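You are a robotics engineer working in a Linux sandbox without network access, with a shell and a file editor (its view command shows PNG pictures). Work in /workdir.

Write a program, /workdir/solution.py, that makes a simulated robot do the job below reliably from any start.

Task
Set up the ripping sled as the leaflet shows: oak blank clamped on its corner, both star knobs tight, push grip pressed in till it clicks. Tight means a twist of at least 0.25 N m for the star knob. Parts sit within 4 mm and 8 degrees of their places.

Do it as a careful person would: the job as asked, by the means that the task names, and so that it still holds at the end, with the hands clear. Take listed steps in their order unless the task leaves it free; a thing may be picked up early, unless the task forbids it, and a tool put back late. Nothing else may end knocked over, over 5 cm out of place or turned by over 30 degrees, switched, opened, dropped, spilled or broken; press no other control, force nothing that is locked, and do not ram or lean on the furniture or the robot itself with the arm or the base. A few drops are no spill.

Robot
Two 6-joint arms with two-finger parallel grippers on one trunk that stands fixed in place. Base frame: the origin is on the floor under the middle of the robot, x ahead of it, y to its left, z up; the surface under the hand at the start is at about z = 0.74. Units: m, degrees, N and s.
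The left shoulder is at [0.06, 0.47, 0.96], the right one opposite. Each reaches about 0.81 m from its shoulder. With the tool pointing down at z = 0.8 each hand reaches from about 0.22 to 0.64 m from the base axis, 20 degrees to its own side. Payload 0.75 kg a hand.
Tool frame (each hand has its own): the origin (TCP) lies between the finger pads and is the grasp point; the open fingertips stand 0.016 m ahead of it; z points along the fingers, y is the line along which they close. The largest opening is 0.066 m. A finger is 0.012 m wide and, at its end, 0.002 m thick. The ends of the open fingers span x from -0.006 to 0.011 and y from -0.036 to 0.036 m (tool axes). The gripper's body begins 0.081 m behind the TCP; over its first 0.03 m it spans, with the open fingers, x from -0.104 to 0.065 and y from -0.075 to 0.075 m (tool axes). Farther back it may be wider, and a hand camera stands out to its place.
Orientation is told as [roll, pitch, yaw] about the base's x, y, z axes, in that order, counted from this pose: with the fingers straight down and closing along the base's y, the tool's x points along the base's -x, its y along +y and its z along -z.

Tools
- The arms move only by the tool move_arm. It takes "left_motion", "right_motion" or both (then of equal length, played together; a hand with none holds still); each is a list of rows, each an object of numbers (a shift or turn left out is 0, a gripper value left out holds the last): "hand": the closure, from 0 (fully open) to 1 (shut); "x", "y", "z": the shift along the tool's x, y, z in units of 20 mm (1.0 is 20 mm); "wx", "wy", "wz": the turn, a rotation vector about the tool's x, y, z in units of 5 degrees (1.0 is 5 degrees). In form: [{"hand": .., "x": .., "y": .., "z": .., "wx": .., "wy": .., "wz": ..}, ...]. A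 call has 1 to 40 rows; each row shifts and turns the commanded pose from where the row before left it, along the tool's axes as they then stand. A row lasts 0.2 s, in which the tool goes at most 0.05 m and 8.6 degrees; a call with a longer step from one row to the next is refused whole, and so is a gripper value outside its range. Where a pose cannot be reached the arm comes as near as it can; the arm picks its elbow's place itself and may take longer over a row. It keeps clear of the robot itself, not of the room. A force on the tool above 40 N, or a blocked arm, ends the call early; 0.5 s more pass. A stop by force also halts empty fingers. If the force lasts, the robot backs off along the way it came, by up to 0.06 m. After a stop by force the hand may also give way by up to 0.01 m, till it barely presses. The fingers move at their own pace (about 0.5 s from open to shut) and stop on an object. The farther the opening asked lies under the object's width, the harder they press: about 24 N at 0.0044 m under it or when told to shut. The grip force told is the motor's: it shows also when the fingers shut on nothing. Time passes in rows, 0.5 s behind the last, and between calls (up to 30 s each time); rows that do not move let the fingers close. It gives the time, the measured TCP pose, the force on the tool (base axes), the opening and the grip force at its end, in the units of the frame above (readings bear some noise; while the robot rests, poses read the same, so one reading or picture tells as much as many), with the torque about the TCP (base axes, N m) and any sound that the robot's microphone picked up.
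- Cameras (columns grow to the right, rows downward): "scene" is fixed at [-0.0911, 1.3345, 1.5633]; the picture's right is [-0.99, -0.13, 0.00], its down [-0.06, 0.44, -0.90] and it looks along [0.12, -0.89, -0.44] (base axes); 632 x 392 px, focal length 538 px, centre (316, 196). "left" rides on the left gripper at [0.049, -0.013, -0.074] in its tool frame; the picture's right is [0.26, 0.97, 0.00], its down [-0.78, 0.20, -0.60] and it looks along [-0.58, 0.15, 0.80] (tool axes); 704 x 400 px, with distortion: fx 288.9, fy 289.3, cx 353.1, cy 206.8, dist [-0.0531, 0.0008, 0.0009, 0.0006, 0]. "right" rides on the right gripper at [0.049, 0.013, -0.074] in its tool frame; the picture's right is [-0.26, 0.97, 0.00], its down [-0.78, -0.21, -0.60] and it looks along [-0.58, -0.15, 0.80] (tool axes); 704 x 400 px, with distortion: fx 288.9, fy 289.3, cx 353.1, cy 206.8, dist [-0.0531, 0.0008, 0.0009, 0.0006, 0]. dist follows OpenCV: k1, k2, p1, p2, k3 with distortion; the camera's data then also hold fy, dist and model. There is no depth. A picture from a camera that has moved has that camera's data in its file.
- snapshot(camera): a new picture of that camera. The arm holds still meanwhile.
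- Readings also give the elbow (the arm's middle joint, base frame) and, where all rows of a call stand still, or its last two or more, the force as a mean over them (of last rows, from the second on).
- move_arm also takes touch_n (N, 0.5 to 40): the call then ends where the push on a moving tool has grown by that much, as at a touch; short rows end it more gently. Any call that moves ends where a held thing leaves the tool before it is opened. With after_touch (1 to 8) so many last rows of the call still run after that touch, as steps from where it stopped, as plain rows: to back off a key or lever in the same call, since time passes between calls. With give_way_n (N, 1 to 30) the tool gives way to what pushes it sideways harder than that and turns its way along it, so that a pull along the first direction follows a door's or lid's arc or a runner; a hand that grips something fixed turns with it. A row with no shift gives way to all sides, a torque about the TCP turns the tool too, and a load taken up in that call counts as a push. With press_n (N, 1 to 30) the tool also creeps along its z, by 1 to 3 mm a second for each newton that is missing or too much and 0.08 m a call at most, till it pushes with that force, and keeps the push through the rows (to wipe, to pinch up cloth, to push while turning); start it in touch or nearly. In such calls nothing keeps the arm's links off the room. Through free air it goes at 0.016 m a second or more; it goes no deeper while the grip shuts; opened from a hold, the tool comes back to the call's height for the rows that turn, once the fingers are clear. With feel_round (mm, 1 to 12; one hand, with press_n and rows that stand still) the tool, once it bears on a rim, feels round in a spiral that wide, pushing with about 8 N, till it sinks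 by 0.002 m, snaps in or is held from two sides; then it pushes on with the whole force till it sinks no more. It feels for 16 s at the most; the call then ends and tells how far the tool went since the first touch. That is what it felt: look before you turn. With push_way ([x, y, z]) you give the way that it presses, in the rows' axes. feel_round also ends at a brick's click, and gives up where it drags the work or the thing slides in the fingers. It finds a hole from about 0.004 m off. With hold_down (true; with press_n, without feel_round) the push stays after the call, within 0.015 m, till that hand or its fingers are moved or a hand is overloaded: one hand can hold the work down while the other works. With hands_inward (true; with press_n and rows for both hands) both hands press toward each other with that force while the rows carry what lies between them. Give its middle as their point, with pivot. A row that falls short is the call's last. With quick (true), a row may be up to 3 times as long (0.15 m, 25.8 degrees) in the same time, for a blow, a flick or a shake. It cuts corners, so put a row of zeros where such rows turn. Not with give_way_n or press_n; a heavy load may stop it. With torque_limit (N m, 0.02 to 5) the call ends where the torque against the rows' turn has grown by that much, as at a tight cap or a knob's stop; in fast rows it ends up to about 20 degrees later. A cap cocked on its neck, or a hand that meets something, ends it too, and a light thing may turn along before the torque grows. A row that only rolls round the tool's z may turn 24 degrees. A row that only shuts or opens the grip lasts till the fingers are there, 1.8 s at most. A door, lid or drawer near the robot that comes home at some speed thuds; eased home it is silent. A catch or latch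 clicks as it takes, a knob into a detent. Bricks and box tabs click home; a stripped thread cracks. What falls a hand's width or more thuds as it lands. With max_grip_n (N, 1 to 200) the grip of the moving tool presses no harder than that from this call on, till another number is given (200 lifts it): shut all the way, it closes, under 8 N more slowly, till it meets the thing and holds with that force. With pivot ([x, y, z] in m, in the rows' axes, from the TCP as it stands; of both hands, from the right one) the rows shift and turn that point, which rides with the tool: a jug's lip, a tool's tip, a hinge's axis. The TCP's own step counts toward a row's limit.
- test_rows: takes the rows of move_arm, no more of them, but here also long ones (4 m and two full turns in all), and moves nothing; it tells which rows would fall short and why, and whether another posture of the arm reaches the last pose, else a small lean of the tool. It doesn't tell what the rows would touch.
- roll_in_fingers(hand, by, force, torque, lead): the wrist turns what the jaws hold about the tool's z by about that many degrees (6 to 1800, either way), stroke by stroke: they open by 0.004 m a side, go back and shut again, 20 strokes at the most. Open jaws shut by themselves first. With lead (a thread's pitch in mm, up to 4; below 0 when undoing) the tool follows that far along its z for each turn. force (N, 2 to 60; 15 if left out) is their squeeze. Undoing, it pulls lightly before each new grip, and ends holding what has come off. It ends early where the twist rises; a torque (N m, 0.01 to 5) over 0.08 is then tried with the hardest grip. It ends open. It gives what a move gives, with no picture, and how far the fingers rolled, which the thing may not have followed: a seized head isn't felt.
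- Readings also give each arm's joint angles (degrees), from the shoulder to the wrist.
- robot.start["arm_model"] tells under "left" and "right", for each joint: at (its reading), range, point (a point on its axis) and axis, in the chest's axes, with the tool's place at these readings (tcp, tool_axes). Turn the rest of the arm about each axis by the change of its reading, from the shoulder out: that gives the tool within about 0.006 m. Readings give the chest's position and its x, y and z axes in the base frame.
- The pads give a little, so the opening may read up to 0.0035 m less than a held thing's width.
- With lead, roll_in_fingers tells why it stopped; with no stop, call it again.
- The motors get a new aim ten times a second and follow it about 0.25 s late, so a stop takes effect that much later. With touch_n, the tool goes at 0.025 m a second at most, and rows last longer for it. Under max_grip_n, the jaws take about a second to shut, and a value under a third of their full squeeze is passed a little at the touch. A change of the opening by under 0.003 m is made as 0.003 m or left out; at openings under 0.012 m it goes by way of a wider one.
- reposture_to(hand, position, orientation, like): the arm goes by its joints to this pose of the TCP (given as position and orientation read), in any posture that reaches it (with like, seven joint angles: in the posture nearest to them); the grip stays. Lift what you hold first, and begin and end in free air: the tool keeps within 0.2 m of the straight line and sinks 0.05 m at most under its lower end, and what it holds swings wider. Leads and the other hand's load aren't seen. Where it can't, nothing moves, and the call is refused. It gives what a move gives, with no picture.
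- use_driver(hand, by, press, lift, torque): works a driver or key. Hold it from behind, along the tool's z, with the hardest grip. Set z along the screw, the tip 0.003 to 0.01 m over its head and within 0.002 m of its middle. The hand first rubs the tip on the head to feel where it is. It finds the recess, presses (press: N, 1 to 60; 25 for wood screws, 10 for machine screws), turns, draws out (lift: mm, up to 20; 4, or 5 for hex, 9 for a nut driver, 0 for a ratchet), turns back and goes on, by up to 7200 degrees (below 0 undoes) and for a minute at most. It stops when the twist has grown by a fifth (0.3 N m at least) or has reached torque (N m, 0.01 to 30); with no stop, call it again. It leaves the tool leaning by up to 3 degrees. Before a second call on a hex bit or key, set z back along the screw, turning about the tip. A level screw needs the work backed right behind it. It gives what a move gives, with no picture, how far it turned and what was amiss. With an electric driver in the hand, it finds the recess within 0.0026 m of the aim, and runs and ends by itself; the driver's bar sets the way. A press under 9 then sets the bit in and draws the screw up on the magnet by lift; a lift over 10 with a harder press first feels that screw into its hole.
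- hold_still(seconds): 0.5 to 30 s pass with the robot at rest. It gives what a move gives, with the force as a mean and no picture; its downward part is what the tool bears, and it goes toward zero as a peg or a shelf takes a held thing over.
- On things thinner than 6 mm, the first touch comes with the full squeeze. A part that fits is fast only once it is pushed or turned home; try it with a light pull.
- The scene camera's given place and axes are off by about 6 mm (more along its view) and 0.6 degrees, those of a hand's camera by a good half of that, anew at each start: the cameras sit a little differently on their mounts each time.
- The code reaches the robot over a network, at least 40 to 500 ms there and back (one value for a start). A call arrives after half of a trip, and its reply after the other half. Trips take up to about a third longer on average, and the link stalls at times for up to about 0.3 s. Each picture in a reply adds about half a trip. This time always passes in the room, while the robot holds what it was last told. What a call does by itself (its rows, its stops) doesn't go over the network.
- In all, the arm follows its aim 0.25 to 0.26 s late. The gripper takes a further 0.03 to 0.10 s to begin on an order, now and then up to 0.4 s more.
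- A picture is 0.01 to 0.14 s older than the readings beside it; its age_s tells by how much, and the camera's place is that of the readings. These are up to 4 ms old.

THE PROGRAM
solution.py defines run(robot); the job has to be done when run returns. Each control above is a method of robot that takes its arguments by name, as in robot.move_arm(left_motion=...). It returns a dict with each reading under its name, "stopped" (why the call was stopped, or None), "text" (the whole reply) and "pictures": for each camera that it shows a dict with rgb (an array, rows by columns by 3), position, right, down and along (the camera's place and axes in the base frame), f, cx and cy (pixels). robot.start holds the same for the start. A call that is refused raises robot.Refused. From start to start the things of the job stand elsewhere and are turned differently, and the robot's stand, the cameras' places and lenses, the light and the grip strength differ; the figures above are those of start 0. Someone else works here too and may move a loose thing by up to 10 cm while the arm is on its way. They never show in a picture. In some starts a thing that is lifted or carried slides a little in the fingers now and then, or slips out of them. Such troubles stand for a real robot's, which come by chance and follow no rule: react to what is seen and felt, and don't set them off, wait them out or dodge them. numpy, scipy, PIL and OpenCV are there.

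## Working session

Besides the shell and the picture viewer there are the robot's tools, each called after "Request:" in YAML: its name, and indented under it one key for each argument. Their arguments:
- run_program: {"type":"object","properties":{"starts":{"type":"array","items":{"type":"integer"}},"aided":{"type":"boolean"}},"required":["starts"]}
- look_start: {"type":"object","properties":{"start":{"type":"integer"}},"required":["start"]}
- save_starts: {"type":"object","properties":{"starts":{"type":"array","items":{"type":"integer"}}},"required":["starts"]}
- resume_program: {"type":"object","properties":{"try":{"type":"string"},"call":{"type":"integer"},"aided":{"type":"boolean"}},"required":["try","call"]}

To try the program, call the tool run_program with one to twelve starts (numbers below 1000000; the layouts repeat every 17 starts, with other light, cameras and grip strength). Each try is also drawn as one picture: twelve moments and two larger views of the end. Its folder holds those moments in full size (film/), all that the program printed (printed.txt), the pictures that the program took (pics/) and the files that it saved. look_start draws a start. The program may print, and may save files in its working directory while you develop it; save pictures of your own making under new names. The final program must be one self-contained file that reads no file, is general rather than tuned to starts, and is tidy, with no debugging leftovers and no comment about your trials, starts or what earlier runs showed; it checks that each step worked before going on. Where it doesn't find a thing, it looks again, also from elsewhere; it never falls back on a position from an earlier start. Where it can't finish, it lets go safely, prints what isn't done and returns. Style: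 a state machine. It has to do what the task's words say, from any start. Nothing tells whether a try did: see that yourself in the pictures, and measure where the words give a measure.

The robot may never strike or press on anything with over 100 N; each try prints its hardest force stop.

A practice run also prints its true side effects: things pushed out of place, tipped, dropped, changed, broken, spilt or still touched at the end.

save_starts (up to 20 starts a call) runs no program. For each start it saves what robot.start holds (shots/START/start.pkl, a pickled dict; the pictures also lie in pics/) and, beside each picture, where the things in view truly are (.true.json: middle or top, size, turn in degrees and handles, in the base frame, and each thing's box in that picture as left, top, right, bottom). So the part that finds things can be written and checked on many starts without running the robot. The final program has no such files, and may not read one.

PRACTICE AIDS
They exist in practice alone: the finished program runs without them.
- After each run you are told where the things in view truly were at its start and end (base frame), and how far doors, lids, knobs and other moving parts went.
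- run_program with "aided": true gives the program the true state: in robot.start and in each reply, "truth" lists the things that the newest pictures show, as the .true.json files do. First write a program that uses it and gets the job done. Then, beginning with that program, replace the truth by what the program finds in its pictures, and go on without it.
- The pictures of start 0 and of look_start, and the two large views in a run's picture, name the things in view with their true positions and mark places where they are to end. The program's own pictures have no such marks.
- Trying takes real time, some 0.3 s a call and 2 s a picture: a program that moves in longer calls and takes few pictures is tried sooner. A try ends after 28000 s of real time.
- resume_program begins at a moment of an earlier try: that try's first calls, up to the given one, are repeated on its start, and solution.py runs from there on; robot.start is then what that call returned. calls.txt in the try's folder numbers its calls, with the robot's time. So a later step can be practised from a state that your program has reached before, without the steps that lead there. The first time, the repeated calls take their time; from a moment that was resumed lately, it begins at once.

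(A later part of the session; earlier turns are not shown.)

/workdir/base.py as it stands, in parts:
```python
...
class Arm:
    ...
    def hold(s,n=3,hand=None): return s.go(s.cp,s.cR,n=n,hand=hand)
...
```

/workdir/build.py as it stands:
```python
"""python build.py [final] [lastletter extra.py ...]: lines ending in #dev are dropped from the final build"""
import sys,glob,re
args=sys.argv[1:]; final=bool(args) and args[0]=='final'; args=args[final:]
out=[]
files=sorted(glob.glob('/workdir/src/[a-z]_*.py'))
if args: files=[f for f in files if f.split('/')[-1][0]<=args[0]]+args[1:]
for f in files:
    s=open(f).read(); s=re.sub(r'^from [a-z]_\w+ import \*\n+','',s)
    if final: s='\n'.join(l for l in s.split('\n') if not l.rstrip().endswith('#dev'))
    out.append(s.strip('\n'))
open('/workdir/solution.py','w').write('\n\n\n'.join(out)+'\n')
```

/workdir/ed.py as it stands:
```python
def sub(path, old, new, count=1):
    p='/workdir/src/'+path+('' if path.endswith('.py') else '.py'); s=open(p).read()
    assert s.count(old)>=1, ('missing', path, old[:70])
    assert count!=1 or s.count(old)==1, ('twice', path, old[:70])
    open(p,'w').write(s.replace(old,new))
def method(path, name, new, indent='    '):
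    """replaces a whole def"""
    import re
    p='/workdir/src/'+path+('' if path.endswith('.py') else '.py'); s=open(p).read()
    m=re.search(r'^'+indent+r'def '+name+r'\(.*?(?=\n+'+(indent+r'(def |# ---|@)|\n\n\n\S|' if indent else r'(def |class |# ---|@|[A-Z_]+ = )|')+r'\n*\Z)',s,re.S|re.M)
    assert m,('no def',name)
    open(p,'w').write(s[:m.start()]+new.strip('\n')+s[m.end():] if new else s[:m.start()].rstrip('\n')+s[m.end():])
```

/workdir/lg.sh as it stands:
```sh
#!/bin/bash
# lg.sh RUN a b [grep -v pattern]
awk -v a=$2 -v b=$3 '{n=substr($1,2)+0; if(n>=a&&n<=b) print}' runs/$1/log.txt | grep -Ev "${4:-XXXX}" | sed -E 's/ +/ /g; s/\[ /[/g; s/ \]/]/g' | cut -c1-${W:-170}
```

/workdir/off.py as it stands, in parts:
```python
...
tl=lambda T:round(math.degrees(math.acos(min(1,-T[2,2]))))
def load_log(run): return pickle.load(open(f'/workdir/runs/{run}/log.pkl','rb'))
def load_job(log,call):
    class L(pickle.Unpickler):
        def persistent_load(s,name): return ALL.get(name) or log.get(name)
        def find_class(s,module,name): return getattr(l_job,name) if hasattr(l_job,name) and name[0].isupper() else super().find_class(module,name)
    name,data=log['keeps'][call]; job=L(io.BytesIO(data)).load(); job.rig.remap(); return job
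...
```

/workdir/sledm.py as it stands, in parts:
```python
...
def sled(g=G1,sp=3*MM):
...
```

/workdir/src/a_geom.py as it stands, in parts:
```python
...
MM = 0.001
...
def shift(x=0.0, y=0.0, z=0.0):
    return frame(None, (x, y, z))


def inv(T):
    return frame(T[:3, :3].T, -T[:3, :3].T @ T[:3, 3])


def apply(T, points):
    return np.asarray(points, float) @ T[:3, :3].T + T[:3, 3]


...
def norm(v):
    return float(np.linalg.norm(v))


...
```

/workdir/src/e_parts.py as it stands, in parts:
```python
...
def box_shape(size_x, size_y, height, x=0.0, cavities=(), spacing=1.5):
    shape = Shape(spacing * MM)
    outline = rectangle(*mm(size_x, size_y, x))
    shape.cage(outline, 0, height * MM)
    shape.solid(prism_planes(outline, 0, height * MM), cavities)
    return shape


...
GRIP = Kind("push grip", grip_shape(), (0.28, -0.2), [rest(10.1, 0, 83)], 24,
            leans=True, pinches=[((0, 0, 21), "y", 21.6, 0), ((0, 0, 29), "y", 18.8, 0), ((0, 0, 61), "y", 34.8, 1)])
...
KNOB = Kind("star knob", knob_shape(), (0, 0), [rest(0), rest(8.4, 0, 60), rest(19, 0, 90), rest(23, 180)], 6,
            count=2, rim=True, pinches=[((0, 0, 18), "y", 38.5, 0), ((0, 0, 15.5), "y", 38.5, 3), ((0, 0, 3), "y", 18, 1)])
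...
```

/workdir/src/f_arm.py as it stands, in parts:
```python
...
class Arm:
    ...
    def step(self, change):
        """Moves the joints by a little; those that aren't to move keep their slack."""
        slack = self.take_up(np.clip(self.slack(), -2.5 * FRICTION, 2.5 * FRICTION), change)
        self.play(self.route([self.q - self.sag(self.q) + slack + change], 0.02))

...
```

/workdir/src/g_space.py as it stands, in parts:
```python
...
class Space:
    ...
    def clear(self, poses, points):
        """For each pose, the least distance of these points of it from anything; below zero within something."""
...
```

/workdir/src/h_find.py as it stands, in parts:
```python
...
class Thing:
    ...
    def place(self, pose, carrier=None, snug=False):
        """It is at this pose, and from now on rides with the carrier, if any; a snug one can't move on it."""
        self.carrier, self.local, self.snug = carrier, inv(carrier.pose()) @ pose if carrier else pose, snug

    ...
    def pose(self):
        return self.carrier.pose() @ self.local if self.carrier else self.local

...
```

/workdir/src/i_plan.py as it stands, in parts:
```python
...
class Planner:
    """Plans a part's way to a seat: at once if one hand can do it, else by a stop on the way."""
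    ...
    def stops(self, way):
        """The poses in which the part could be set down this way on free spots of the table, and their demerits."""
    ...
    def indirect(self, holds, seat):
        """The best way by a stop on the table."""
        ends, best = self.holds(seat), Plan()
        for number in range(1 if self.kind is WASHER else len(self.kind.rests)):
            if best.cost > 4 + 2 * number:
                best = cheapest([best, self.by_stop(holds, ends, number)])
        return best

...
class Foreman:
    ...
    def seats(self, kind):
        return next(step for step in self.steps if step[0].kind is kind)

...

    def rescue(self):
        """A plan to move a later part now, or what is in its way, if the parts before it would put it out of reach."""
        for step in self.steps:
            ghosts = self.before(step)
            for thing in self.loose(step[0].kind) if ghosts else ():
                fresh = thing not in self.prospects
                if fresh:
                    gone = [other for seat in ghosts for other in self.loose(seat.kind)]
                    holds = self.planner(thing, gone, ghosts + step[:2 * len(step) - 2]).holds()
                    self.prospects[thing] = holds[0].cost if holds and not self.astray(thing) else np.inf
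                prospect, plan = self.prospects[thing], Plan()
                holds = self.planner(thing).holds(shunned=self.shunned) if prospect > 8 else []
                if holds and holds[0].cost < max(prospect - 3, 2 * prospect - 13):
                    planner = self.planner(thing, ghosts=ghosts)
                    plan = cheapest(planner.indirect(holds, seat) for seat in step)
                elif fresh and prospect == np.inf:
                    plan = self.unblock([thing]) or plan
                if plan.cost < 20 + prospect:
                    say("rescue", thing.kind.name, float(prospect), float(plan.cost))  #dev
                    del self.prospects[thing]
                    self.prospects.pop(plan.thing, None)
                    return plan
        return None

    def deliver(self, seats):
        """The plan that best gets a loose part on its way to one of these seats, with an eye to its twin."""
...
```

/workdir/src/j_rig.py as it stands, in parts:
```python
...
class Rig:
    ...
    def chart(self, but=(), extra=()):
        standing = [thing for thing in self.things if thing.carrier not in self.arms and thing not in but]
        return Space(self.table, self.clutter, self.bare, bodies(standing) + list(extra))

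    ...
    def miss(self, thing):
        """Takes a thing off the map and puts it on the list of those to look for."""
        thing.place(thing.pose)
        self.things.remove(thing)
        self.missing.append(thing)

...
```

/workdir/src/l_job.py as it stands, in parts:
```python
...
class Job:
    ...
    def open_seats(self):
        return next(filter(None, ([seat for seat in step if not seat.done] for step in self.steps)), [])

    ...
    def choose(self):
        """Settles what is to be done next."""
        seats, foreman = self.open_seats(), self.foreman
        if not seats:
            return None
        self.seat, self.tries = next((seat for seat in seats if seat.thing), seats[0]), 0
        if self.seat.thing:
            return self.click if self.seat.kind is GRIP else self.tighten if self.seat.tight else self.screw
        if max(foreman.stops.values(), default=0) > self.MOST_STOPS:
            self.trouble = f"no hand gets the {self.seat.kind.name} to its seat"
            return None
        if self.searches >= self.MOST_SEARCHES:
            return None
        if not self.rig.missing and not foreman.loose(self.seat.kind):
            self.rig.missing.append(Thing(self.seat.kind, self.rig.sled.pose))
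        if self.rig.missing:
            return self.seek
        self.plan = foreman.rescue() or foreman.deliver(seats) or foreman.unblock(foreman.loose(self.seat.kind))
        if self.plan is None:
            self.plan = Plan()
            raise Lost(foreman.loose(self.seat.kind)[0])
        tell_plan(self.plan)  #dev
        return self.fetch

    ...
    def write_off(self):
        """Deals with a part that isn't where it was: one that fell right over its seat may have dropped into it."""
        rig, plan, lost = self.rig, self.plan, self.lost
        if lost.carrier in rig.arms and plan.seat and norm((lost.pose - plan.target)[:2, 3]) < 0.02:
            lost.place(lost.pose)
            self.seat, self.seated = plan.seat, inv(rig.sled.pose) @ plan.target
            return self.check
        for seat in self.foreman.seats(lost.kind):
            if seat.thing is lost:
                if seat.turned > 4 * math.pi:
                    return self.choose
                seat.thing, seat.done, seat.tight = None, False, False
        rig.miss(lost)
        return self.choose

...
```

```bash
cd /workdir && cat t40.py t44.py mkres.py x8.py off.py
```

```text
from off import *
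log=load_log(sys.argv[1]); 
for call in map(int,sys.argv[2:]):
    job=load_job(log,call); F=job.foreman; seats=job.open_seats(); kind=seats[0].kind; F.shunned=[]
    for it in range(6):
        t0=time.time()
        for t in F.loose(kind): print('  ',t.kind.name,(t.middle/MM).round(),'lying',kind.lying(t.pose),'z',t.pose[:3,2].round(2),'holds',[(h.arm.side,round(float(h.cost))) for h in F.planner(t).holds()[:3]])
        p=F.deliver(seats)
        if not p: print(call,'no plan'); break
        print(call,f"{p.hold.arm.side} {tl(p.thing.pose@p.hold.grasp)}{'>' if p.seat else '~'}{tl(p.target@p.hold.shut)} cost {p.cost:.0f} to",(apply(p.target,kind.middle)/MM).round(),f'{time.time()-t0:.0f}s')
        p.thing.place(p.target)
        if p.seat: break
"""map of holds for a kind dropped round the sled: t44.py world kind"""
from t36 import *
import i_plan
def pokes(rig,sp,t):
    top=np.r_[t.middle[:2],apply(t.pose,t.kind.cloud)[:,2].max()]; tips=mm((-1.3,0,16),(8.4,0,16)); bestc=-9
    for arm in rig.arms:
        T=[]
        for yaw,tilt,lean in itertools.product(circle(24),np.arange(-48,49,8)*DEG,(-16*DEG,0,16*DEG)):
            R=rot_z(yaw)@rot_y(tilt)@rot_x(lean)@DOWN; p=tips[(tips@R[2]).argmin()] if tilt else tips.mean(0)
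            T.append(frame(R,top+[0,0,.001]-R@p))
        h=Hold(arm,t.kind,np.eye(4),-SLACK,0); h.widest=True
        if strain(h,sp,np.array(T),.04).min()<np.inf: return True
    return False
name,kn=sys.argv[1:3]; job=world(name); rig=job.rig; F=job.foreman; kind=[k for k in KINDS if kn in k.name and k.pinches][0]; step=fill(job,kind); t=F.loose(kind)[0]
print(name,kn,rig.sled.pose[:3,3]); S=rig.sled.pose; way=kind.rests[0]
rig.things=[o for o in rig.things if o is t or o is rig.sled or any(s.thing is o for st in job.steps for s in st)]
seated=lambda k:[s.thing for s in F.seats(k) if s.thing]
P0=F.planner(t); P1=F.planner(t,seated(BAR)+seated(WASHER)); P2=F.planner(t,seated(BAR)+seated(WASHER)+seated(BLANK)); P3=F.planner(t,seated(BAR)+seated(WASHER)+seated(BLANK)+seated(POST)+seated(VEE)+seated(STOP)); Planner.skewed=lambda s:[]
for x in (-95,-80,-55,-35,-20,-5,10,25,40,55,80,95,110,125):
    txt='%4d '%x
    for y in range(-140,141,20):
        on=abs(x)<64; P=frame(None,(*apply(S,mm(x,y,0))[:2],rig.table+.021*on))@way; pts=apply(P,kind.cloud)
        if not all(o.kind.shape.depth(apply(inv(o.pose),pts)).max()<.5*MM and kind.shape.depth(apply(inv(P)@o.pose,o.kind.cloud)).max()<0 for o in rig.things if o is not t): txt+='  '; continue
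        t.place(P)
        if P0.holds(): txt+=' .'; continue
        a='p' if pokes(rig,P0.space,t) else ' '
        txt+=a+('b' if P1.holds() else 'B' if P2.holds() else "A" if P3.holds() else "q" if pokes(rig,P3.space,t) else "X")
    print(txt,flush=True)
"""mkres.py RUN:call[:state] ... [-- extra code] -> x8.py, builds solution.py"""
import sys,pickle,os,re,subprocess
os.makedirs('v/ck',exist_ok=True); names=[]; args=sys.argv[1:]; extra=''
if '--' in args: extra=args[-1]; args=args[:args.index('--')]
for a in args:
    run,call,*state=a.split(':'); call=int(call); name=f'{run}_{call}'; names.append(name)
    log=pickle.load(open(f'runs/{run}/log.pkl','rb')); st,data=log['keeps'][call]
    line=[l for l in log['text'] if re.match(rf'\[{call}\] [A-Z_]+ t \d+',l)][-1]
    pickle.dump(dict(clutter=log['clutter'],bare=log['bare'],call=call,state=state[0] if state else st,data=data,clock=float(line.split()[-1])),open(f'v/ck/{name}.pkl','wb')); print(name,st,line)
open('x8.py','w').write(f'RESUME = {names}  #dev\n{extra}\n')
subprocess.run(['python','build.py','z','x8.py'])
RESUME = ['023_start6_779', '023_start0_1055', '023_start5_689']  #dev

"""offline helpers: load_job(run, call) -> job, log ; sights_of(job, log, a, b)"""
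import sys,pickle,time,io,resource
sys.path.insert(0,'/workdir/src')
from l_job import *
import l_job
from mont import mont
ALL={k.name:k for k in KINDS+[SLED]}
rss=lambda:resource.getrusage(resource.RUSAGE_SELF).ru_maxrss//1024
tl=lambda T:round(math.degrees(math.acos(min(1,-T[2,2]))))
def load_log(run): return pickle.load(open(f'/workdir/runs/{run}/log.pkl','rb'))
def load_job(log,call):
    class L(pickle.Unpickler):
        def persistent_load(s,name): return ALL.get(name) or log.get(name)
        def find_class(s,module,name): return getattr(l_job,name) if hasattr(l_job,name) and name[0].isupper() else super().find_class(module,name)
    name,data=log['keeps'][call]; job=L(io.BytesIO(data)).load(); job.rig.remap(); return job
def sight_of(job,d):
    arm=job.rig.arms[d['side']=='right']; s=Sight.__new__(Sight); s.arm,s.q,s.width=arm,d['q'],d['w']
    s.view=View(dict(d['meta'],rgb=cv2.imdecode(d['jpg'],1)[...,::-1])); return s.mask()
def flush():
    print('\n'.join(LOG['text'])); LOG['text'].clear()
def cases(): return pickle.load(open('/workdir/v/cases.pkl','rb'))
def open_case(c):
    cl,b=pickle.load(open(f"/workdir/v/grid_{c['run']}.pkl",'rb'))
    job=load_job(dict(keeps=c['keeps'],clutter=cl,bare=b),c['call'])
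    return job,[sight_of(job,d) for d in c['pics']]
```

```bash
cd /workdir && cp -r src old_src12 && cat > e4.py <<'EOF'
from ed import *
method('i_plan','unblock','''
    def removable(self, thing):
        """The seated parts that can come off again, in the leaflet's order backwards; of two, the nearer to a thing first."""
        side = apply(inv(self.rig.sled.pose), thing.middle)[1]
        filled = [seat for step in self.steps[::-1] for seat in (step if side > 0 else step[::-1]) if seat.thing]
        return [seat.thing for seat in itertools.takewhile(lambda seat: seat.kind is not GRIP, filled)
                if all(seat.pose[1, 3] * other.pose[1, 3] < 0 for other in filled if other.kind is KNOB)]

    def unblock(self, things):
        """A plan to move another part that keeps the hands from one of these: a loose one, or else one that is seated."""
        for thing in [thing for thing in things if not self.planner(thing).holds()]:
            loose = [other for step in self.steps for other in self.loose(step[0].kind) if other is not thing]
            nearest = sorted(loose, key=lambda other: norm(other.middle - thing.middle))[:5]
            for gone in [[other] for other in nearest] + list(itertools.accumulate([part] for part in self.removable(thing))):
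                holds, other = self.planner(thing, gone).holds(), gone[0]
                if holds:
                    hand = [(box_shape(200, 200, 3), shift(*(thing.pose @ holds[0].grasp)[:2, 3], self.rig.table))]
                    planner = Planner(self.rig.arms, self.rig.chart([other], hand), self.rig.sled.pose, other)
                    plan = planner.indirect(self.planner(other).holds(shunned=self.shunned), self.seats(other.kind)[0])
                    if plan.hold:
                        self.vacate(other)
                        return plan
        return None

    def vacate(self, thing):
        """Counts a part as loose again."""
        for seat in self.seats(thing.kind):
            if seat.thing is thing:
                seat.thing, seat.done, seat.tight = None, False, False
''')
sub('l_job','''        for seat in self.foreman.seats(lost.kind):
            if seat.thing is lost:
                if seat.turned > 4 * math.pi:
                    return self.choose
                seat.thing, seat.done, seat.tight = None, False, False
        rig.miss(lost)
''','''        if not any(seat.thing is lost and seat.turned > 4 * math.pi for seat in self.steps[-1]):
            self.foreman.vacate(lost)
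            rig.miss(lost)
''')
EOF
./py e4.py && sed -n '/def removable/,$p' src/i_plan.py && cat ed.py && cat > t45.py <<'EOF'
"""offline choose sequence from a checkpoint: t45.py RUN call [n]"""
from off import *
log=load_log(sys.argv[1]); job=load_job(log,int(sys.argv[2])); F=job.foreman; F.shunned=[]
for it in range(int(sys.argv[3]) if len(sys.argv)>3 else 10):
    t0=time.time(); seats=job.open_seats()
    if not seats: break
    kind=seats[0].kind
    p=F.rescue() or F.deliver(seats) or F.unblock(F.loose(kind))
    if not p: print('no plan',kind.name,f'{time.time()-t0:.0f}s'); break
    k=p.thing.kind; S=inv(job.rig.sled.pose)
    print(f"{k.name} from",(apply(S,p.thing.middle)/MM).round(),f"{p.hold.arm.side} {tl(p.thing.pose@p.hold.grasp)}{'>' if p.seat else '~'}{tl(p.target@p.hold.shut)} cost {p.cost:.0f} to",(apply(S@p.target,k.middle)/MM).round(),f'{time.time()-t0:.0f}s')
    p.thing.place(p.target,job.rig.gauge if p.seat else None)
    if p.seat: p.seat.thing=p.thing; p.seat.done=True; F.stops.clear()
    else: F.stops[k]+=1
EOF
./py t45.py 026_start138 529
```

```text
    def removable(self, thing):
        """The seated parts that can come off again, in the leaflet's order backwards; of two, the nearer to a thing first."""
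        side = apply(inv(self.rig.sled.pose), thing.middle)[1]
        filled = [seat for step in self.steps[::-1] for seat in (step if side > 0 else step[::-1]) if seat.thing]
        return [seat.thing for seat in itertools.takewhile(lambda seat: seat.kind is not GRIP, filled)
                if all(seat.pose[1, 3] * other.pose[1, 3] < 0 for other in filled if other.kind is KNOB)]

    def unblock(self, things):
        """A plan to move another part that keeps the hands from one of these: a loose one, or else one that is seated."""
        for thing in [thing for thing in things if not self.planner(thing).holds()]:
            loose = [other for step in self.steps for other in self.loose(step[0].kind) if other is not thing]
            nearest = sorted(loose, key=lambda other: norm(other.middle - thing.middle))[:5]
            for gone in [[other] for other in nearest] + list(itertools.accumulate([part] for part in self.removable(thing))):
                holds, other = self.planner(thing, gone).holds(), gone[0]
                if holds:
                    hand = [(box_shape(200, 200, 3), shift(*(thing.pose @ holds[0].grasp)[:2, 3], self.rig.table))]
                    planner = Planner(self.rig.arms, self.rig.chart([other], hand), self.rig.sled.pose, other)
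                    plan = planner.indirect(self.planner(other).holds(shunned=self.shunned), self.seats(other.kind)[0])
                    if plan.hold:
                        self.vacate(other)
                        return plan
        return None

    def vacate(self, thing):
        """Counts a part as loose again."""
        for seat in self.seats(thing.kind):
            if seat.thing is thing:
                seat.thing, seat.done, seat.tight = None, False, False
def sub(path, old, new, count=1):
    p='/workdir/src/'+path+('' if path.endswith('.py') else '.py'); s=open(p).read()
    assert s.count(old)>=1, ('missing', path, old[:70])
    assert count!=1 or s.count(old)==1, ('twice', path, old[:70])
    open(p,'w').write(s.replace(old,new))
def method(path, name, new, indent='    '):
    """replaces a whole def"""
    import re
    p='/workdir/src/'+path+('' if path.endswith('.py') else '.py'); s=open(p).read()
    m=re.search(r'^'+indent+r'def '+name+r'\(.*?(?=\n+'+(indent+r'(def |# ---|@)|\n\n\n\S|' if indent else r'(def |class |# ---|@|[A-Z_]+ = )|')+r'\n*\Z)',s,re.S|re.M)
    assert m,('no def',name)
    open(p,'w').write(s[:m.start()]+new.strip('\n')+s[m.end():] if new else s[:m.start()].rstrip('\n')+s[m.end():])
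washer from [ 10. -70.  68.] right 0~0 cost 19 to [-165.   27.  -19.] 52s
washer from [-165.   27.  -19.] right 0>0 cost 6 to [ 10. -70.  68.] 7s
washer from [ 10. -70.  68.] right 0~0 cost 19 to [-165.   27.  -19.] 49s
washer from [-165.   27.  -19.] right 0>0 cost 6 to [ 10. -70.  68.] 6s
washer from [ 10. -70.  68.] right 0~0 cost 19 to [-165.   27.  -19.] 48s
washer from [-165.   27.  -19.] right 0>0 cost 6 to [ 10. -70.  68.] 6s
washer from [ 10. -70.  68.] right 0~0 cost 19 to [-165.   27.  -19.] 52s
washer from [-165.   27.  -19.] right 0>0 cost 6 to [ 10. -70.  68.] 7s
washer from [ 10. -70.  68.] right 0~0 cost 19 to [-165.   27.  -19.] 53s
washer from [-165.   27.  -19.] right 0>0 cost 6 to [ 10. -70.  68.] 6s
```

```bash
cd /workdir && cat > e4.py <<'EOF'
from ed import *
sub('i_plan','''    def rescue(self):
''','''    def next_move(self, seats):
        """The plan to follow next, given the seats whose turn it is; None if there is none."""
        due = self.loose(seats[0].kind)
        return (self.rescue() or self.unblock([thing for thing in due if not self.planner(thing, due).holds()])
                or self.deliver(seats) or self.unblock([thing for thing in due if self.planner(thing, due).holds()]))

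    def rescue(self):
''')
sub('l_job','''foreman.rescue() or foreman.deliver(seats) or foreman.unblock(foreman.loose(self.seat.kind))''','foreman.next_move(seats)')
EOF
./py e4.py && sed -i 's/p=F.rescue() or .*/p=F.next_move(seats)/' t45.py && ./py t45.py 026_start138 529 8
```

```text
washer from [ 10. -70.  68.] right 0~0 cost 19 to [-165.   27.  -19.] 51s
clamp bar from [ 6. 71. 57.] right 0~0 cost 3 to [-141. -173.  -13.] 44s
clamp bar from [  5. -71.  58.] right 0~0 cost 4 to [-141.  -23.  -13.] 50s
blank from [-32.   2.  29.] left 49~18 cost 8 to [ 61. 251.  -6.] 48s
heel post from [44. 71. 24.] right 6~6 cost 6 to [-165.  102.   16.] 52s
washer from [23. 42.  2.] right 1~0 cost 22 to [ 159. -175.  -19.] 16s
heel post from [-165.  102.   16.] right 6>6 cost 0 to [44. 70. 24.] 2s
blank from [ 61. 251.  -6.] left 18>48 cost 3 to [-32.  -0.  29.] 0s
```

```bash
cd /workdir && cat src/z_dev.py && cat src/f_arm.py
```

```text
import pickle, io, time, traceback, os  #dev
ALL = {kind.name: kind for kind in KINDS + [SLED]}  #dev
RESUME = None  #dev
def PATCH(job):  #dev
    if not hasattr(job.rig, "missing"): job.rig.missing = [Thing(job.missed[0], shift(*job.missed[1]) @ shift(*-job.missed[0].middle))] if job.missed else []  #dev
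class Saver(pickle.Pickler):  #dev
    def persistent_id(self, o):  #dev
        if isinstance(o, Kind): return o.name  #dev
        if isinstance(o, (Space, Trouble, Sight)): return "none"  #dev
        if isinstance(o, dict) and "pictures" in o: return "reply"  #dev
        if o is LOG["robot"]: return "robot"  #dev
        if o is LOG.get("clutter") or o is LOG.get("bare"): return "clutter" if o is LOG["clutter"] else "bare"  #dev
class Loader(pickle.Unpickler):  #dev
    def persistent_load(self, name): return ALL.get(name) or LOG.get(name)  #dev
    def find_class(self, module, name): return globals()[name] if name in globals() and name[0].isupper() else super().find_class(module, name)  #dev
def flat(o):  #dev
    return type(o).__name__, o.__dict__  #dev
def rebuild(name):  #dev
    return globals()[name].__new__(globals()[name])  #dev
def keep(job, state):  #dev
    import sys, types  #dev
    module = sys.modules.setdefault(Job.__module__, types.ModuleType(Job.__module__)); module.__dict__.update({k: v for k, v in globals().items() if isinstance(v, type)})  #dev
    LOG["clutter"], LOG["bare"] = job.rig.clutter, job.rig.bare  #dev
    f = io.BytesIO(); Saver(f).dump(job); LOG.setdefault("keeps", {})[LOG["count"]] = (state.__name__, f.getvalue())  #dev
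def tell_plan(plan):  #dev
    tilt = lambda T: round(math.degrees(math.acos(min(1, -T[2, 2]))))  #dev
    say("PLAN", plan.thing.kind.name, plan.thing.middle / MM, plan.hold.arm.side, "tilt", tilt(plan.thing.pose @ plan.hold.grasp), ">" if plan.seat else "~", tilt(plan.target @ plan.hold.grasp), "pad", apply(plan.hold.grasp, PAD) / MM, "cost", float(plan.cost), "to", plan.target[:3, 3] / MM)  #dev
def debug(robot):  #dev
    LOG["robot"], LOG["reply"] = robot, robot.start; t0 = time.process_time()  #dev
    if not RESUME:  #dev
        job = Job(robot); state = job.survey  #dev
    else:  #dev
        old = min((pickle.load(open(f"/workdir/v/ck/{name}.pkl", "rb")) for name in RESUME), key=lambda old: abs(old["clock"] - robot.start["clock"])); LOG.update(clutter=old["clutter"], bare=old["bare"], count=old["call"])  #dev
        job = Loader(io.BytesIO(old["data"])).load(); PATCH(job); job.rig.remap(); state = getattr(job, old["state"]); say("RESUMED", old["call"], old["clock"], robot.start["clock"])  #dev
    try:  #dev
        job.run(state)  #dev
    except Exception:  #dev
        say("CRASH", traceback.format_exc())  #dev
    finally:  #dev
        say("END cpu", round(time.process_time() - t0), "t", round(LOG.get("clock", 0)))  #dev
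        del LOG["robot"], LOG["reply"]; pickle.dump(LOG, open("log.pkl", "wb")); open("log.txt", "w").write("\n".join(LOG["text"]) + "\n")  #dev
        print("\n".join(line[:150] for line in LOG["text"] if any(w in line for w in ("TROUBLE", "END", "NOT IN", "REFUSED", "SLID", "TWIST")) ) + "".join(line[-700:] for line in LOG["text"] if "CRASH" in line))  #dev
from e_parts import *


# ---------------------------------------------------------------- the arms

UPPER_ARM = (0.05955, 0.3)
FOREARM = 0.3
HAND = 0.2
CRANK = math.atan2(*UPPER_ARM)
DOWN = np.diag([-1.0, 1.0, -1.0])
JOINTS = [0, 1, 3, 4, 5, 6]
# How far an arm may truly be from its readings: its stand's shift and tilt, its joints' zeros, its camera's seat.
ARM_ERRORS = np.r_[mm(6, 6, 3), np.array([0.4, 0.4, 1.5, 1, 1, 4, 2, 4]) * DEG, mm(0.6, 0.6, 0.6), [0.15 * DEG] * 3]
# The joints' stiffness in N m per radian, and the lag at which each one breaks away from its friction.
STIFFNESS = np.array([67, 230, 223, 37, 63, 7.5])
FRICTION = np.array([0.25, 0.9, 0.4, 0.25, 0.2, 0.35]) * DEG
LOG = dict(calls=[], pics=[], count=0, text=[])  #dev
U6 = np.array([MM, MM, MM, DEG, DEG, DEG])  #dev
np.set_printoptions(precision=1, suppress=True, linewidth=200)  #dev
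def say(*words):  #dev
    LOG["text"].append(f"[{LOG['count']}] " + " ".join(f"{w:.2f}" if isinstance(w, float) else str(w) for w in words))  #dev
def shown(tag, *items):  #dev
    LOG["pics"][-1]["tag"] = tag; LOG["pics"][-1]["items"] += [(k.name, p) for k, p in items]  #dev
def note_call(arm, tag, options):  #dev
    LOG["calls"].append(dict(n=LOG["count"], tag=tag, side=arm.side, aim=arm.aim, q=arm.q, sag=arm.sag(arm.q), pose=arm.pose(), reply={k: v for k, v in arm.link.reply.items() if k not in ("pictures", "text", "truth")}, options=options))  #dev


class Trouble(Exception):
    """A step that didn't work out."""


def spin(axis, angles):
    """Turns about the y (1) or z (2) axis, one matrix for each angle."""
    R = np.zeros(np.shape(angles) + (3, 3))
    a, b = (2, 0) if axis == 1 else (0, 1)
    R[..., axis, axis] = 1
    R[..., a, a] = R[..., b, b] = np.cos(angles)
    R[..., b, a] = np.sin(angles)
    R[..., a, b] = -np.sin(angles)
    return R


class Link:
    """The line to the robot. Each reply tells both arms where they are."""

    def __init__(self, robot):
        self.robot, self.reply, self.clicked = robot, robot.start, False
        self.arms = [Arm(self, side) for side in ("left", "right")]

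    def call(self, name, **arguments):
        try:
            self.reply = getattr(self.robot, name)(**arguments)
        except self.robot.Refused as refusal:
            raise Trouble(f"{name} was refused: {refusal}") from refusal
        LOG["count"] += 1; LOG["clock"] = self.reply.get("clock", LOG.get("clock", 0))  #dev
        self.clicked |= any(sound in str(self.reply.get("heard")) for sound in ("snap", "click"))
        if self.reply.get("heard"): say("   HEARD", self.reply["heard"])  #dev
        for arm in self.arms:
            arm.note(self.reply)
        return self.reply


class Arm:
    """One arm: where it reads, where it was told to be, and how far its readings are from the truth."""

    def __init__(self, link, side):
        self.link, self.side, self.readings = link, side, {}
        start, model = link.reply, link.reply["arm_model"][side]
        self.sign = math.copysign(1, model["axis"][0][2])
        self.shoulder = np.array(start["chest position"]) + model["point"][1]
        self.limits = np.radians(np.array(model["range"])[JOINTS])
        self.errors = np.zeros(len(ARM_ERRORS))
        self.note(start)
        picture = start["pictures"][side]
        axes = Rotation.from_matrix(np.array([picture["right"], picture["down"], picture["along"]]).T).as_matrix()
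        self.seat = inv(self.chain(self.q)) @ frame(axes, picture["position"])
        self.aim, self.hand = self.q.copy(), 0.0

    def note(self, reply):
        self.readings.update({key.split("_", 1)[1]: value for key, value in reply.items() if key.startswith(self.side + "_")})
        turn = Rotation.from_euler("xyz", self.readings["orientation"], degrees=True).as_matrix() @ DOWN
        self.q = self.solve(frame(turn, self.readings["position"]))[0]
        self.width = float(self.readings["width"])
        if reply.get("stopped"):
            self.aim = self.q.copy()

    def chain(self, q):
        """The tool's pose at these joint angles, as the robot reckons it."""
        q = np.asarray(q)
        upper = spin(2, self.sign * q[..., 0]) @ spin(1, q[..., 1])
        fore = upper @ spin(1, q[..., 2])
        tool = fore @ spin(2, self.sign * q[..., 3]) @ spin(1, q[..., 4]) @ spin(2, self.sign * q[..., 5])
        T = np.zeros(q.shape[:-1] + (4, 4))
        T[..., :3, :3], T[..., 3, 3] = tool, 1
        T[..., :3, 3] = self.shoulder + upper @ [UPPER_ARM[0], 0, UPPER_ARM[1]] + FOREARM * fore[..., 2] + HAND * tool[..., 2]
        return T

    def solve(self, T):
        """The joint angles for a pose as the robot reckons it, and the reach to spare in metres."""
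        wrist = T[..., :3, 3] - HAND * T[..., :3, 2] - self.shoulder
        out, far, upper = np.hypot(wrist[..., 0], wrist[..., 1]), np.linalg.norm(wrist, axis=-1), math.hypot(*UPPER_ARM)
        bend = np.arccos(np.clip((far ** 2 - upper ** 2 - FOREARM ** 2) / (2 * upper * FOREARM), -1, 1))
        lift = np.arctan2(out, wrist[..., 2]) - np.arctan2(FOREARM * np.sin(bend), upper + FOREARM * np.cos(bend)) - CRANK
        swing = np.arctan2(wrist[..., 1], wrist[..., 0])
        M = np.swapaxes(spin(2, swing) @ spin(1, lift + bend + CRANK), -1, -2) @ T[..., :3, :3]
        q = [self.sign * swing, lift, bend + CRANK, self.sign * np.arctan2(M[..., 1, 2], M[..., 0, 2]),
             np.arccos(np.clip(M[..., 2, 2], -1, 1)), self.sign * np.arctan2(M[..., 2, 1], -M[..., 2, 0])]
        return np.stack(q, -1), upper + FOREARM - far

    def stand(self, errors):
        return shift(*self.shoulder) @ nudge(np.r_[errors[:5], 0]) @ shift(*-self.shoulder)

    def pose(self, q=None, errors=None):
        """The tool's true pose."""
        errors = self.errors if errors is None else errors
        return self.stand(errors) @ self.chain((self.q if q is None else q) + errors[5:11])

    def camera(self, q=None, errors=None):
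        errors = self.errors if errors is None else errors
        return self.pose(q, errors) @ self.seat @ nudge(errors[11:])

    def joints(self, T):
        """The readings at which the tool truly has this pose, and the reach to spare."""
        q, spare = self.solve(inv(self.stand(self.errors)) @ T)
        return q - self.errors[5:11], spare

    def room(self, q):
        """How far these joint angles keep from their limits and from the wrist's dead point."""
        left = np.minimum(q - self.limits[:, 0], self.limits[:, 1] - q + np.radians([0, 1.3, 0, 0, 0, 0]))
        return np.minimum((left * [1, 7, 1, 1, 1, 1]).min(-1), q[..., 4])

    def sag(self, q):
        """How far the soft joints hang beyond their aim under the arm's weight."""
        hand = math.sin(q[1] + q[2] + q[4])
        return np.array([0, 1.1 + 0.5 * hand, 0.4, 0, 0.5 * hand - 0.1, 0]) * DEG

    def sync(self):
        """Sets the commanded pose anew, so that the arm stays where it is and pushes on nothing."""
        aim = self.q - self.sag(self.q)
        T = self.chain(aim)
        angles = Rotation.from_matrix(T[:3, :3] @ DOWN).as_euler("xyz", degrees=True)
        try:
            if not self.link.call("reposture_to", hand=self.side, position=T[:3, 3].tolist(), orientation=angles.tolist(),
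                                  like=np.insert(np.degrees(aim), 2, 0).tolist())["stopped"]:
                self.aim = aim
        except Trouble:
            say("   SYNC REFUSED")  #dev
            self.play(self.route([aim], 0.01))
        note_call(self, "sync", {})  #dev

    def play(self, aims, hand=None, **options):
        """Sends one row for each set of joint angles. Only a call with options may be stopped; it tells if it was."""
        self.hand = self.hand if hand is None else float(np.clip(hand, 0, 1))
        for first in range(0, len(aims), 40):
            chunk = list(aims[first:first + 40])
            poses = self.chain(np.array([self.aim] + chunk))
            steps = [gap(a, b) / [0.02, 0.02, 0.02, 5 * DEG, 5 * DEG, 5 * DEG] for a, b in zip(poses, poses[1:])]
            rows = [dict(zip(("x", "y", "z", "wx", "wy", "wz"), step.tolist()), hand=self.hand) for step in steps]
            stopped = self.link.call("move_arm", **{self.side + "_motion": rows}, **options)["stopped"]
            if not stopped:
                self.aim = np.array(chunk[-1])
            note_call(self, __import__("sys")._getframe(1).f_code.co_name, options)  #dev
            if stopped and not options:
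                raise Trouble(stopped)
            if stopped:
                return True
            if not options and np.abs(self.slack()).max() > 7 * DEG or "leant on" in self.link.reply["text"]:
                raise Trouble(f"the {self.side} arm is kept from its way")
        return False

    def route(self, corners, pace):
        """Joint angles through the corners from the present aim, at so many metres a row at most, eased at both ends."""
        corners = np.array([self.aim] + list(corners))
        fine = np.vstack([corners[:1]] + [np.linspace(a, b, 25)[1:] for a, b in zip(corners, corners[1:])])
        poses = self.chain(fine)
        moved = np.linalg.norm(np.diff(poses[:, :3, 3], axis=0), axis=1)
        turned = np.linalg.norm(np.diff(poses[:, :3, :3], axis=0), axis=(1, 2)) / math.sqrt(2)
        turned = np.maximum(turned, 0.7 * np.abs(np.diff(fine, axis=0)).max(1))
        rows = np.r_[0, np.cumsum(np.maximum(moved / pace, turned / min(7.5 * DEG, pace / 0.08)) + 1e-9)]
        count = math.ceil(rows[-1] + 0.5) + 1
        speeds = np.minimum(np.minimum(np.arange(count) + 0.5, count - np.arange(count) - 0.5) / 1.5, 1)
        while rows[-1] > speeds.sum():
            speeds = np.insert(speeds, len(speeds) // 2, 1)
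        at = np.cumsum(speeds) / speeds.sum() * rows[-1]
        return list(np.stack([np.interp(at, rows, joint) for joint in fine.T], 1))

    def slack(self):
        """How far each joint's aim is ahead of it, apart from its sag."""
        return self.aim - self.q + self.sag(self.q)

    def take_up(self, slack, step):
        """The slack at which the joints follow this step at once."""
        way = np.sign(step)
        return slack + way * np.maximum(0.8 * FRICTION - way * slack, 0) * np.minimum(np.abs(step) / (0.2 * DEG), 1)

    def load(self, force, point, q):
        """The lag that lets each joint bear its share of a push straight down at a point of the tool."""
        return self.jacobian(point, q)[:, 2] * -force / STIFFNESS

    def move(self, *corners, pace=0.035):
        """Goes through these joint readings, allowing for sag and friction."""
        aims = [q - self.sag(q) + self.take_up(0, q - last) for last, q in zip((self.q,) + corners, corners)]
        self.play(self.route(aims, pace))

    def follow(self, poses, pace, force=0, **options):
        """Goes through poses that lie close together, each joint taking up its friction as it sets off."""
        q, aims, most = self.q, [], FRICTION + 0.4 * DEG
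        slack = np.clip(self.slack() - self.load(force, PAD, q), -most, most)
        for goal in self.joints(np.array(poses))[0]:
            if np.abs(goal - q).max() > 0.6:
                raise Trouble("the wrist would swing round")
            slack = self.take_up(slack, goal - q)
            aims += [end - self.sag(end) + slack + self.load(force, PAD, end) for end in (q, goal)]
            q = goal
        return self.play(self.route(aims, pace), **options)

    def glide(self, goal, pace=0.012, **options):
        """Goes to a pose in a straight line."""
        start = self.pose()
        way = gap(start, goal)
        count = int(max(norm(way[:3]) / 0.015, norm(way[3:]) / 0.1)) + 1
        return self.follow([start @ nudge(way * (k + 1) / count) for k in range(count)], pace, **options)

    def step(self, change):
        """Moves the joints by a little; those that aren't to move keep their slack."""
        slack = self.take_up(np.clip(self.slack(), -2.5 * FRICTION, 2.5 * FRICTION), change)
        self.play(self.route([self.q - self.sag(self.q) + slack + change], 0.02))

    def settle(self, goal, point, across, height, tries=7, short=0.0):
        """Edges a point of the tool toward where it is at the goal, to within so much.

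        With short, it stays so far above the goal, on the line along which the shoulder alone would lower it.
        """
        down = self.jacobian(point, self.q)[1] if short else UP

        def miss(q):
            pose = self.pose(q)
            left = apply(goal, point) - apply(pose, point)
            return np.r_[left[:2] - down[:2] / down[2] * left[2], left[2] + short, rotvec(goal[:3, :3] @ pose[:3, :3].T)]

        weights = 1 / np.r_[mm(0.3, 0.3, 0.3 * height / across), np.radians([0.8, 0.8, 0.5])]
        for _ in range(tries):
            left = miss(self.q)
            if norm(left[:2]) < across and abs(left[2]) < height and norm(left[3:]) < 1.5 * DEG:
                break
            rate = np.array([left - miss(self.q + 1e-4 * joint) for joint in np.eye(6)]).T / 1e-4
            freedom = np.radians([0.25, 0.1 if abs(left[2]) < 5 * MM else 1, 0.4, 1.5, 1.5, 2])
            self.step(np.linalg.lstsq(np.vstack([rate * weights[:, None], np.diag(1 / freedom)]),
                                      np.r_[left * weights, np.zeros(6)], rcond=None)[0].clip(-2 * DEG, 2 * DEG))
        say("   settled", miss(self.q) / U6, _)  #dev

    def drop(self, metres):
        """Lowers the hand by the shoulder alone."""
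        self.step(np.eye(6)[1] * metres / -self.jacobian(PAD, self.q)[1, 2])

    def is_held(self, point):
        """Whether something keeps a point of the tool from swinging aside."""
        middle, places = self.q - self.sag(self.q), []
        for swing in np.radians([1.4, -1.4, 0]):
            self.play(self.route([middle + np.eye(6)[0] * swing], 0.008))
            places.append(apply(self.pose(), point))
        say("   tug", (places[0] - places[2]) / MM, (places[1] - places[2]) / MM)  #dev
        return norm(places[0] - places[1]) < 2.5 * MM

    def jacobian(self, point, q):
        """For each joint, how a point of the tool shifts as it moves."""
        moved = self.pose(q + 1e-5 * np.eye(7, 6)) @ np.r_[point, 1]
        return (moved[:6, :3] - moved[6, :3]) / 1e-5

    def bear(self, force, point):
        """Leans straight down with a point of the tool."""
        friction = 0.8 * FRICTION * np.tanh(self.jacobian(point, self.q)[:, 2] / -0.05)
        aim = self.q - self.sag(self.q) + self.load(force, point, self.q) + friction
        self.play(self.route([aim], 0.008) + [aim])

    def feel(self, force, radius):
        """Presses straight down and feels round for a hole, within so many millimetres."""
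        self.play([self.aim] * 3, press_n=force, push_way=(-self.pose()[2, :3]).tolist(), feel_round=radius)
        say("   felt:", str(self.link.reply["stopped"])[:110])  #dev
        self.sync()

    def grip(self, width):
        self.play([self.aim] * 3, hand=1 - width / OPEN)


class Sight:
    """A picture together with the readings at which it was taken."""

    def __init__(self, arm, picture):
        self.arm, self.q, self.width = arm, arm.q.copy(), arm.width
        self.view = View(picture)

    def mask(self):
        self.view.free, self.view.fields = free_pixels(self.view, self.arm.seat, self.width), {}
        return self

    def unmask(self):
        self.view.free, self.view.fields = np.ones_like(self.view.free), {}
        return self

    @property
    def camera(self):
        return self.arm.camera(self.q)


class Gauge:
    """A Kalman filter over both arms' errors and the sled's pose, fed with sightings of the sled."""

    SCATTER = spread(0.25, 0.25, 0.25, 0.06, 0.06, 0.06)

    def __init__(self, arms, sled):
        self.arms, self.origin = list(arms), sled
        self.first = np.diag(np.r_[ARM_ERRORS, ARM_ERRORS, mm(50, 50, 10), 0.1 * DEG, 0.1 * DEG, 15 * DEG] ** 2)
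        self.cov = self.first.copy()
        self.set(np.zeros(len(self.cov)))

    def set(self, state):
        self.state = state
        self.sled = self.origin @ nudge(state[-6:])
        for arm in self.arms:
            arm.errors = state[self.part(arm)]

    def pose(self):
        return self.sled

    def part(self, arm):
        first = self.arms.index(arm) * len(ARM_ERRORS)
        return slice(first, first + len(ARM_ERRORS))

    def predict(self, arm, q):
        """The sled's pose in the camera's frame, and how it changes with the state."""
        def seen(state):
            return inv(arm.camera(q, state[self.part(arm)])) @ self.origin @ nudge(state[-6:])

        pose, size = seen(self.state), len(self.state)
        rate = np.zeros((6, size))
        for k in [*range(size)[self.part(arm)], *range(size - 6, size)]:
            rate[:, k] = gap(pose, seen(self.state + 1e-5 * np.eye(size)[k])) / 1e-5
        return pose, rate

    def doubt(self, sight):
        rate = self.predict(sight.arm, sight.q)[1]
        return rate @ self.cov @ rate.T + self.SCATTER

    def learn(self, sightings, afresh=False):
        """Takes in (arm, readings, sled's pose in the camera's frame, information on it) for some pictures."""
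        before = np.zeros(len(self.state)) if afresh else self.state
        for _ in range(4 if afresh else 1):
            info = np.linalg.inv(self.first if afresh else self.cov)
            pull = info @ (before - self.state)
            for arm, q, seen, told in sightings:
                pose, rate = self.predict(arm, q)
                weight = told @ np.linalg.inv(np.eye(6) + self.SCATTER @ told)
                info, pull = info + rate.T @ weight @ rate, pull + rate.T @ weight @ gap(pose, seen)
            self.set(self.state + np.linalg.solve(info, pull))
        self.cov = np.linalg.inv(info)

    def anchor(self):
        """From now on all places are told in the frame in which the sled is where it now seems to be."""
        self.cov = self.cov - self.cov[:, -6:] @ np.linalg.solve(self.cov[-6:, -6:] + 1e-10 * np.eye(6), self.cov[-6:])

    def move(self, pose):
        """The sled has been moved to this pose on the table."""
        self.set(np.r_[self.state[:-6], self.state[-6:] + gap(self.sled, pose) * [1, 1, 0, 0, 0, 1]])
        self.loosen(5 * MM, 2 * DEG)

    def loosen(self, metres, angle):
        """Allows for the sled having been moved on the table."""
        self.cov[-6:, -6:] += np.diag([metres ** 2, metres ** 2, 0, 0, 0, angle ** 2])
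```

```bash
cd /workdir && cat > e4.py <<'EOF'
from ed import *
sub('i_plan','''self.unblock([thing for thing in due if self.planner(thing, due).holds()]))''','self.unblock(due))')
EOF
./py e4.py && ./py lint.py; ./py mkres.py 026_start138:529
```

```text
unused ['persistent_id', 'os', 'rebuild', 'persistent_load']
unknown attrs ['BINS', 'CELL', 'FAR', 'LAYER', 'LIFT', 'MOST_SEARCHES', 'MOST_STATES', 'MOST_STOPS', 'MOST_TROUBLES', 'SCATTER', 'X']
long lines []
026_start138_529 recover [529] RECOVER t 826
```

Request:
resume_program:
  try: "026_start138"
  call: 529

```text
start 138: the program ran to its end; ended at 977 s after 85 calls; force stops 7, the hardest at 44 N; side effects: none; picture: runs/027_start138/film.png
truly, at the start (base frame, m): vee block middle [0.552, -0.109, 0.755], turned -2.0 degrees; end stop middle [0.286, 0.077, 0.766], turned -140.0 degrees; heel post middle [0.43, -0.476, 0.777], turned 90.0 degrees; clamp bar middle [0.618, 0.087, 0.748], turned -117.0 degrees; washer middle [0.272, -0.41, 0.753], turned -90.0 degrees; vee block middle [0.291, -0.006, 0.755], turned 143.0 degrees; end stop middle [0.336, 0.156, 0.766], turned 13.0 degrees; heel post middle [0.626, -0.368, 0.777], turned 177.0 degrees; clamp bar middle [0.296, 0.252, 0.748], turned 97.0 degrees; washer middle [0.328, -0.41, 0.753], turned -90.0 degrees; short oak blank middle [0.29, -0.179, 0.755], turned -89.0 degrees; star knob middle [0.54, -0.326, 0.751], turned -52.0 degrees; star knob middle [0.587, -0.23, 0.751], turned 0.0 degrees; push grip middle [0.409, -0.33, 0.755], turned -173.0 degrees; ripping sled middle [0.442, -0.125, 0.79], turned -90.0 degrees; rubber ring middle [0.488, 0.282, 0.744], turned -90.0 degrees
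truly, at the end (base frame, m): vee block middle [0.409, -0.057, 0.768], turned 90.0 degrees; end stop middle [0.408, -0.256, 0.773], turned 90.0 degrees; heel post middle [0.485, -0.057, 0.785], turned 0.0 degrees; clamp bar middle [0.278, -0.101, 0.748], turned 46.0 degrees; washer middle [0.463, -0.084, 0.762], turned 86.0 degrees; vee block middle [0.408, -0.196, 0.768], turned -90.0 degrees; end stop middle [0.408, 0.003, 0.773], turned 90.0 degrees; heel post middle [0.484, -0.197, 0.785], turned -63.0 degrees; clamp bar middle [0.447, -0.057, 0.818], turned -90.0 degrees; short oak blank middle [0.408, -0.125, 0.79], turned 90.0 degrees; star knob middle [0.54, -0.326, 0.751], turned -52.0 degrees; star knob middle [0.587, -0.23, 0.751], turned 0.0 degrees; push grip middle [0.478, -0.127, 0.787], turned -177.0 degrees; rubber ring middle [0.488, 0.418, 0.744], turned -90.0 degrees; rubber ring middle [0.488, 0.35, 0.744], turned -90.0 degrees; rubber ring middle [0.552, 0.418, 0.744], turned -90.0 degrees
Not done: washer, washer, star knob, star knob (stopped in row 3 (right hand): the force on the tool passed its limit at 41 N (the readings are from after the stop); the commanded pose is now the measured one)
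[549] TROUBLE the spot on the table isn't free 
[554]    SLID washer 0.84 76 [-0.4  0.1 -8.7  0.6  1.2  0.1] [0.28, 0.84, 0.81, 0.49]
[560] TROUBLE the spot on the table isn't free 
[565]    SLID washer 0.89 72 [-0.4  0.3 -6.   0.7  1.5  0.1] [0.21, 0.84, 0.76, 0.89]
[567] TROUBLE stopped in row 3 (right hand): the force on the tool passed its limit at 44 N (the readings are from after the stop); the commanded pose
[574] TROUBLE stopped in row 3 (right hand): the force on the tool passed its limit at 42 N (the readings are from after the stop); the commanded pose
[581] TROUBLE stopped in row 3 (right hand): the force on the tool passed its limit at 42 N (the readings are from after the stop); the commanded pose
[588] TROUBLE stopped in row 3 (right hand): the force on the tool passed its limit at 42 N (the readings are from after the stop); the commanded pose
[595] TROUBLE stopped in row 3 (right hand): the force on the tool passed its limit at 41 N (the readings are from after the stop); the commanded pose
[602] TROUBLE stopped in row 3 (right hand): the force on the tool passed its limit at 43 N (the readings are from after the stop); the commanded pose
[609] TROUBLE stopped in row 3 (right hand): the force on the tool passed its limit at 41 N (the readings are from after the stop); the commanded pose
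[614] END cpu 69 t 977
```

```bash
cd /workdir && W=190 ./lg.sh 027_start138 529 582
```

```text
[529] RESUMED 529 826.00 825.70
[529] RECOVER t 0
[531] CHOOSE t 828
[531] PLAN washer [450.5 -196.3 829.5] right tilt 0 ~ 0 pad [0. 0. 5.2] cost 18.70 to [275. -100. 740.5]
[531] FETCH t 828
[534] askew 0.00 0.96 [-0.2 0.1 -0.1 0.1 0.1 0.]
[534] locate washer 0.96 0.82 94 [-0.2 0.1 -0.1 0.1 0.1 0.]
[537] askew 0.00 0.83 [-0. 0. 0.4 -0. 1.3 -0.]
[537] locate washer 0.83 0.74 188 [-0. 0. 0.4 -0. 1.3 -0.]
[538] settled [0.3 0.8 0.3 -0. -0.1 0.2] 0
[540] grip 23.40 of 24.00 tool moved [-3.2 1.4 3.1 -0.2 -0.7 0.1]
[541] CARRY t 870
[543] behold washer 0.77 81 [-0.2 -0.1 0. 0.2 -0.1 -0.1] [0.77, 0.77, 0.76, 0.64]
[543] SET_DOWN t 878
[547] settled [-1.2 -1.8 -4.3 -0.1 0.3 -0.1] 2
[549] lower [1.1 1.9 8.3] [0.3 -0.2 -0.] [0. 1.2 0.5 -0. 0. -0.]
[549] set down [0.6 2.1 8.3 0.3 -0.2 -0.]
[549] TROUBLE the spot on the table isn't free 
[549] RECOVER t 887
[551] PUT_ASIDE t 888
[552] CARRY t 890
[554] SLID washer 0.84 76 [-0.4 0.1 -8.7 0.6 1.2 0.1] [0.28, 0.84, 0.81, 0.49]
[554] SET_DOWN t 892
[558] settled [-1.2 -0.1 -6.9 -0. -0. -0.1] 2
[560] lower [1.1 0.2 10.9] [-0.1 0.1 0.] [0. 1.1 0.5 0. 0. -0.]
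[560] set down [1. 0.4 10.9 -0.1 0.1 0.]
[560] TROUBLE the spot on the table isn't free 
[560] RECOVER t 902
[562] PUT_ASIDE t 904
[563] CARRY t 905
[565] SLID washer 0.89 72 [-0.4 0.3 -6. 0.7 1.5 0.1] [0.21, 0.84, 0.76, 0.89]
[565] SET_DOWN t 907
[567] TROUBLE stopped in row 3 (right hand): the force on the tool passed its limit at 44 N (the readings are from after the stop); the commanded pose is now the measured one 
[567] RECOVER t 912
[569] PUT_ASIDE t 914
[570] CARRY t 915
[572] behold washer 0.94 74 [-0.2 -0. 0.1 -0.3 0.9 0.] [0.94, 0.94, 0.82, 0.86]
[572] SET_DOWN t 917
[574] TROUBLE stopped in row 3 (right hand): the force on the tool passed its limit at 42 N (the readings are from after the stop); the commanded pose is now the measured one 
[574] RECOVER t 921
[576] PUT_ASIDE t 923
[577] CARRY t 924
[579] behold washer 0.94 73 [-0.1 -0.1 0.1 -0.2 0.5 -0.1] [0.94, 0.94, 0.88, 0.83]
[579] SET_DOWN t 926
[581] TROUBLE stopped in row 3 (right hand): the force on the tool passed its limit at 42 N (the readings are from after the stop); the commanded pose is now the measured one 
[581] RECOVER t 930
```

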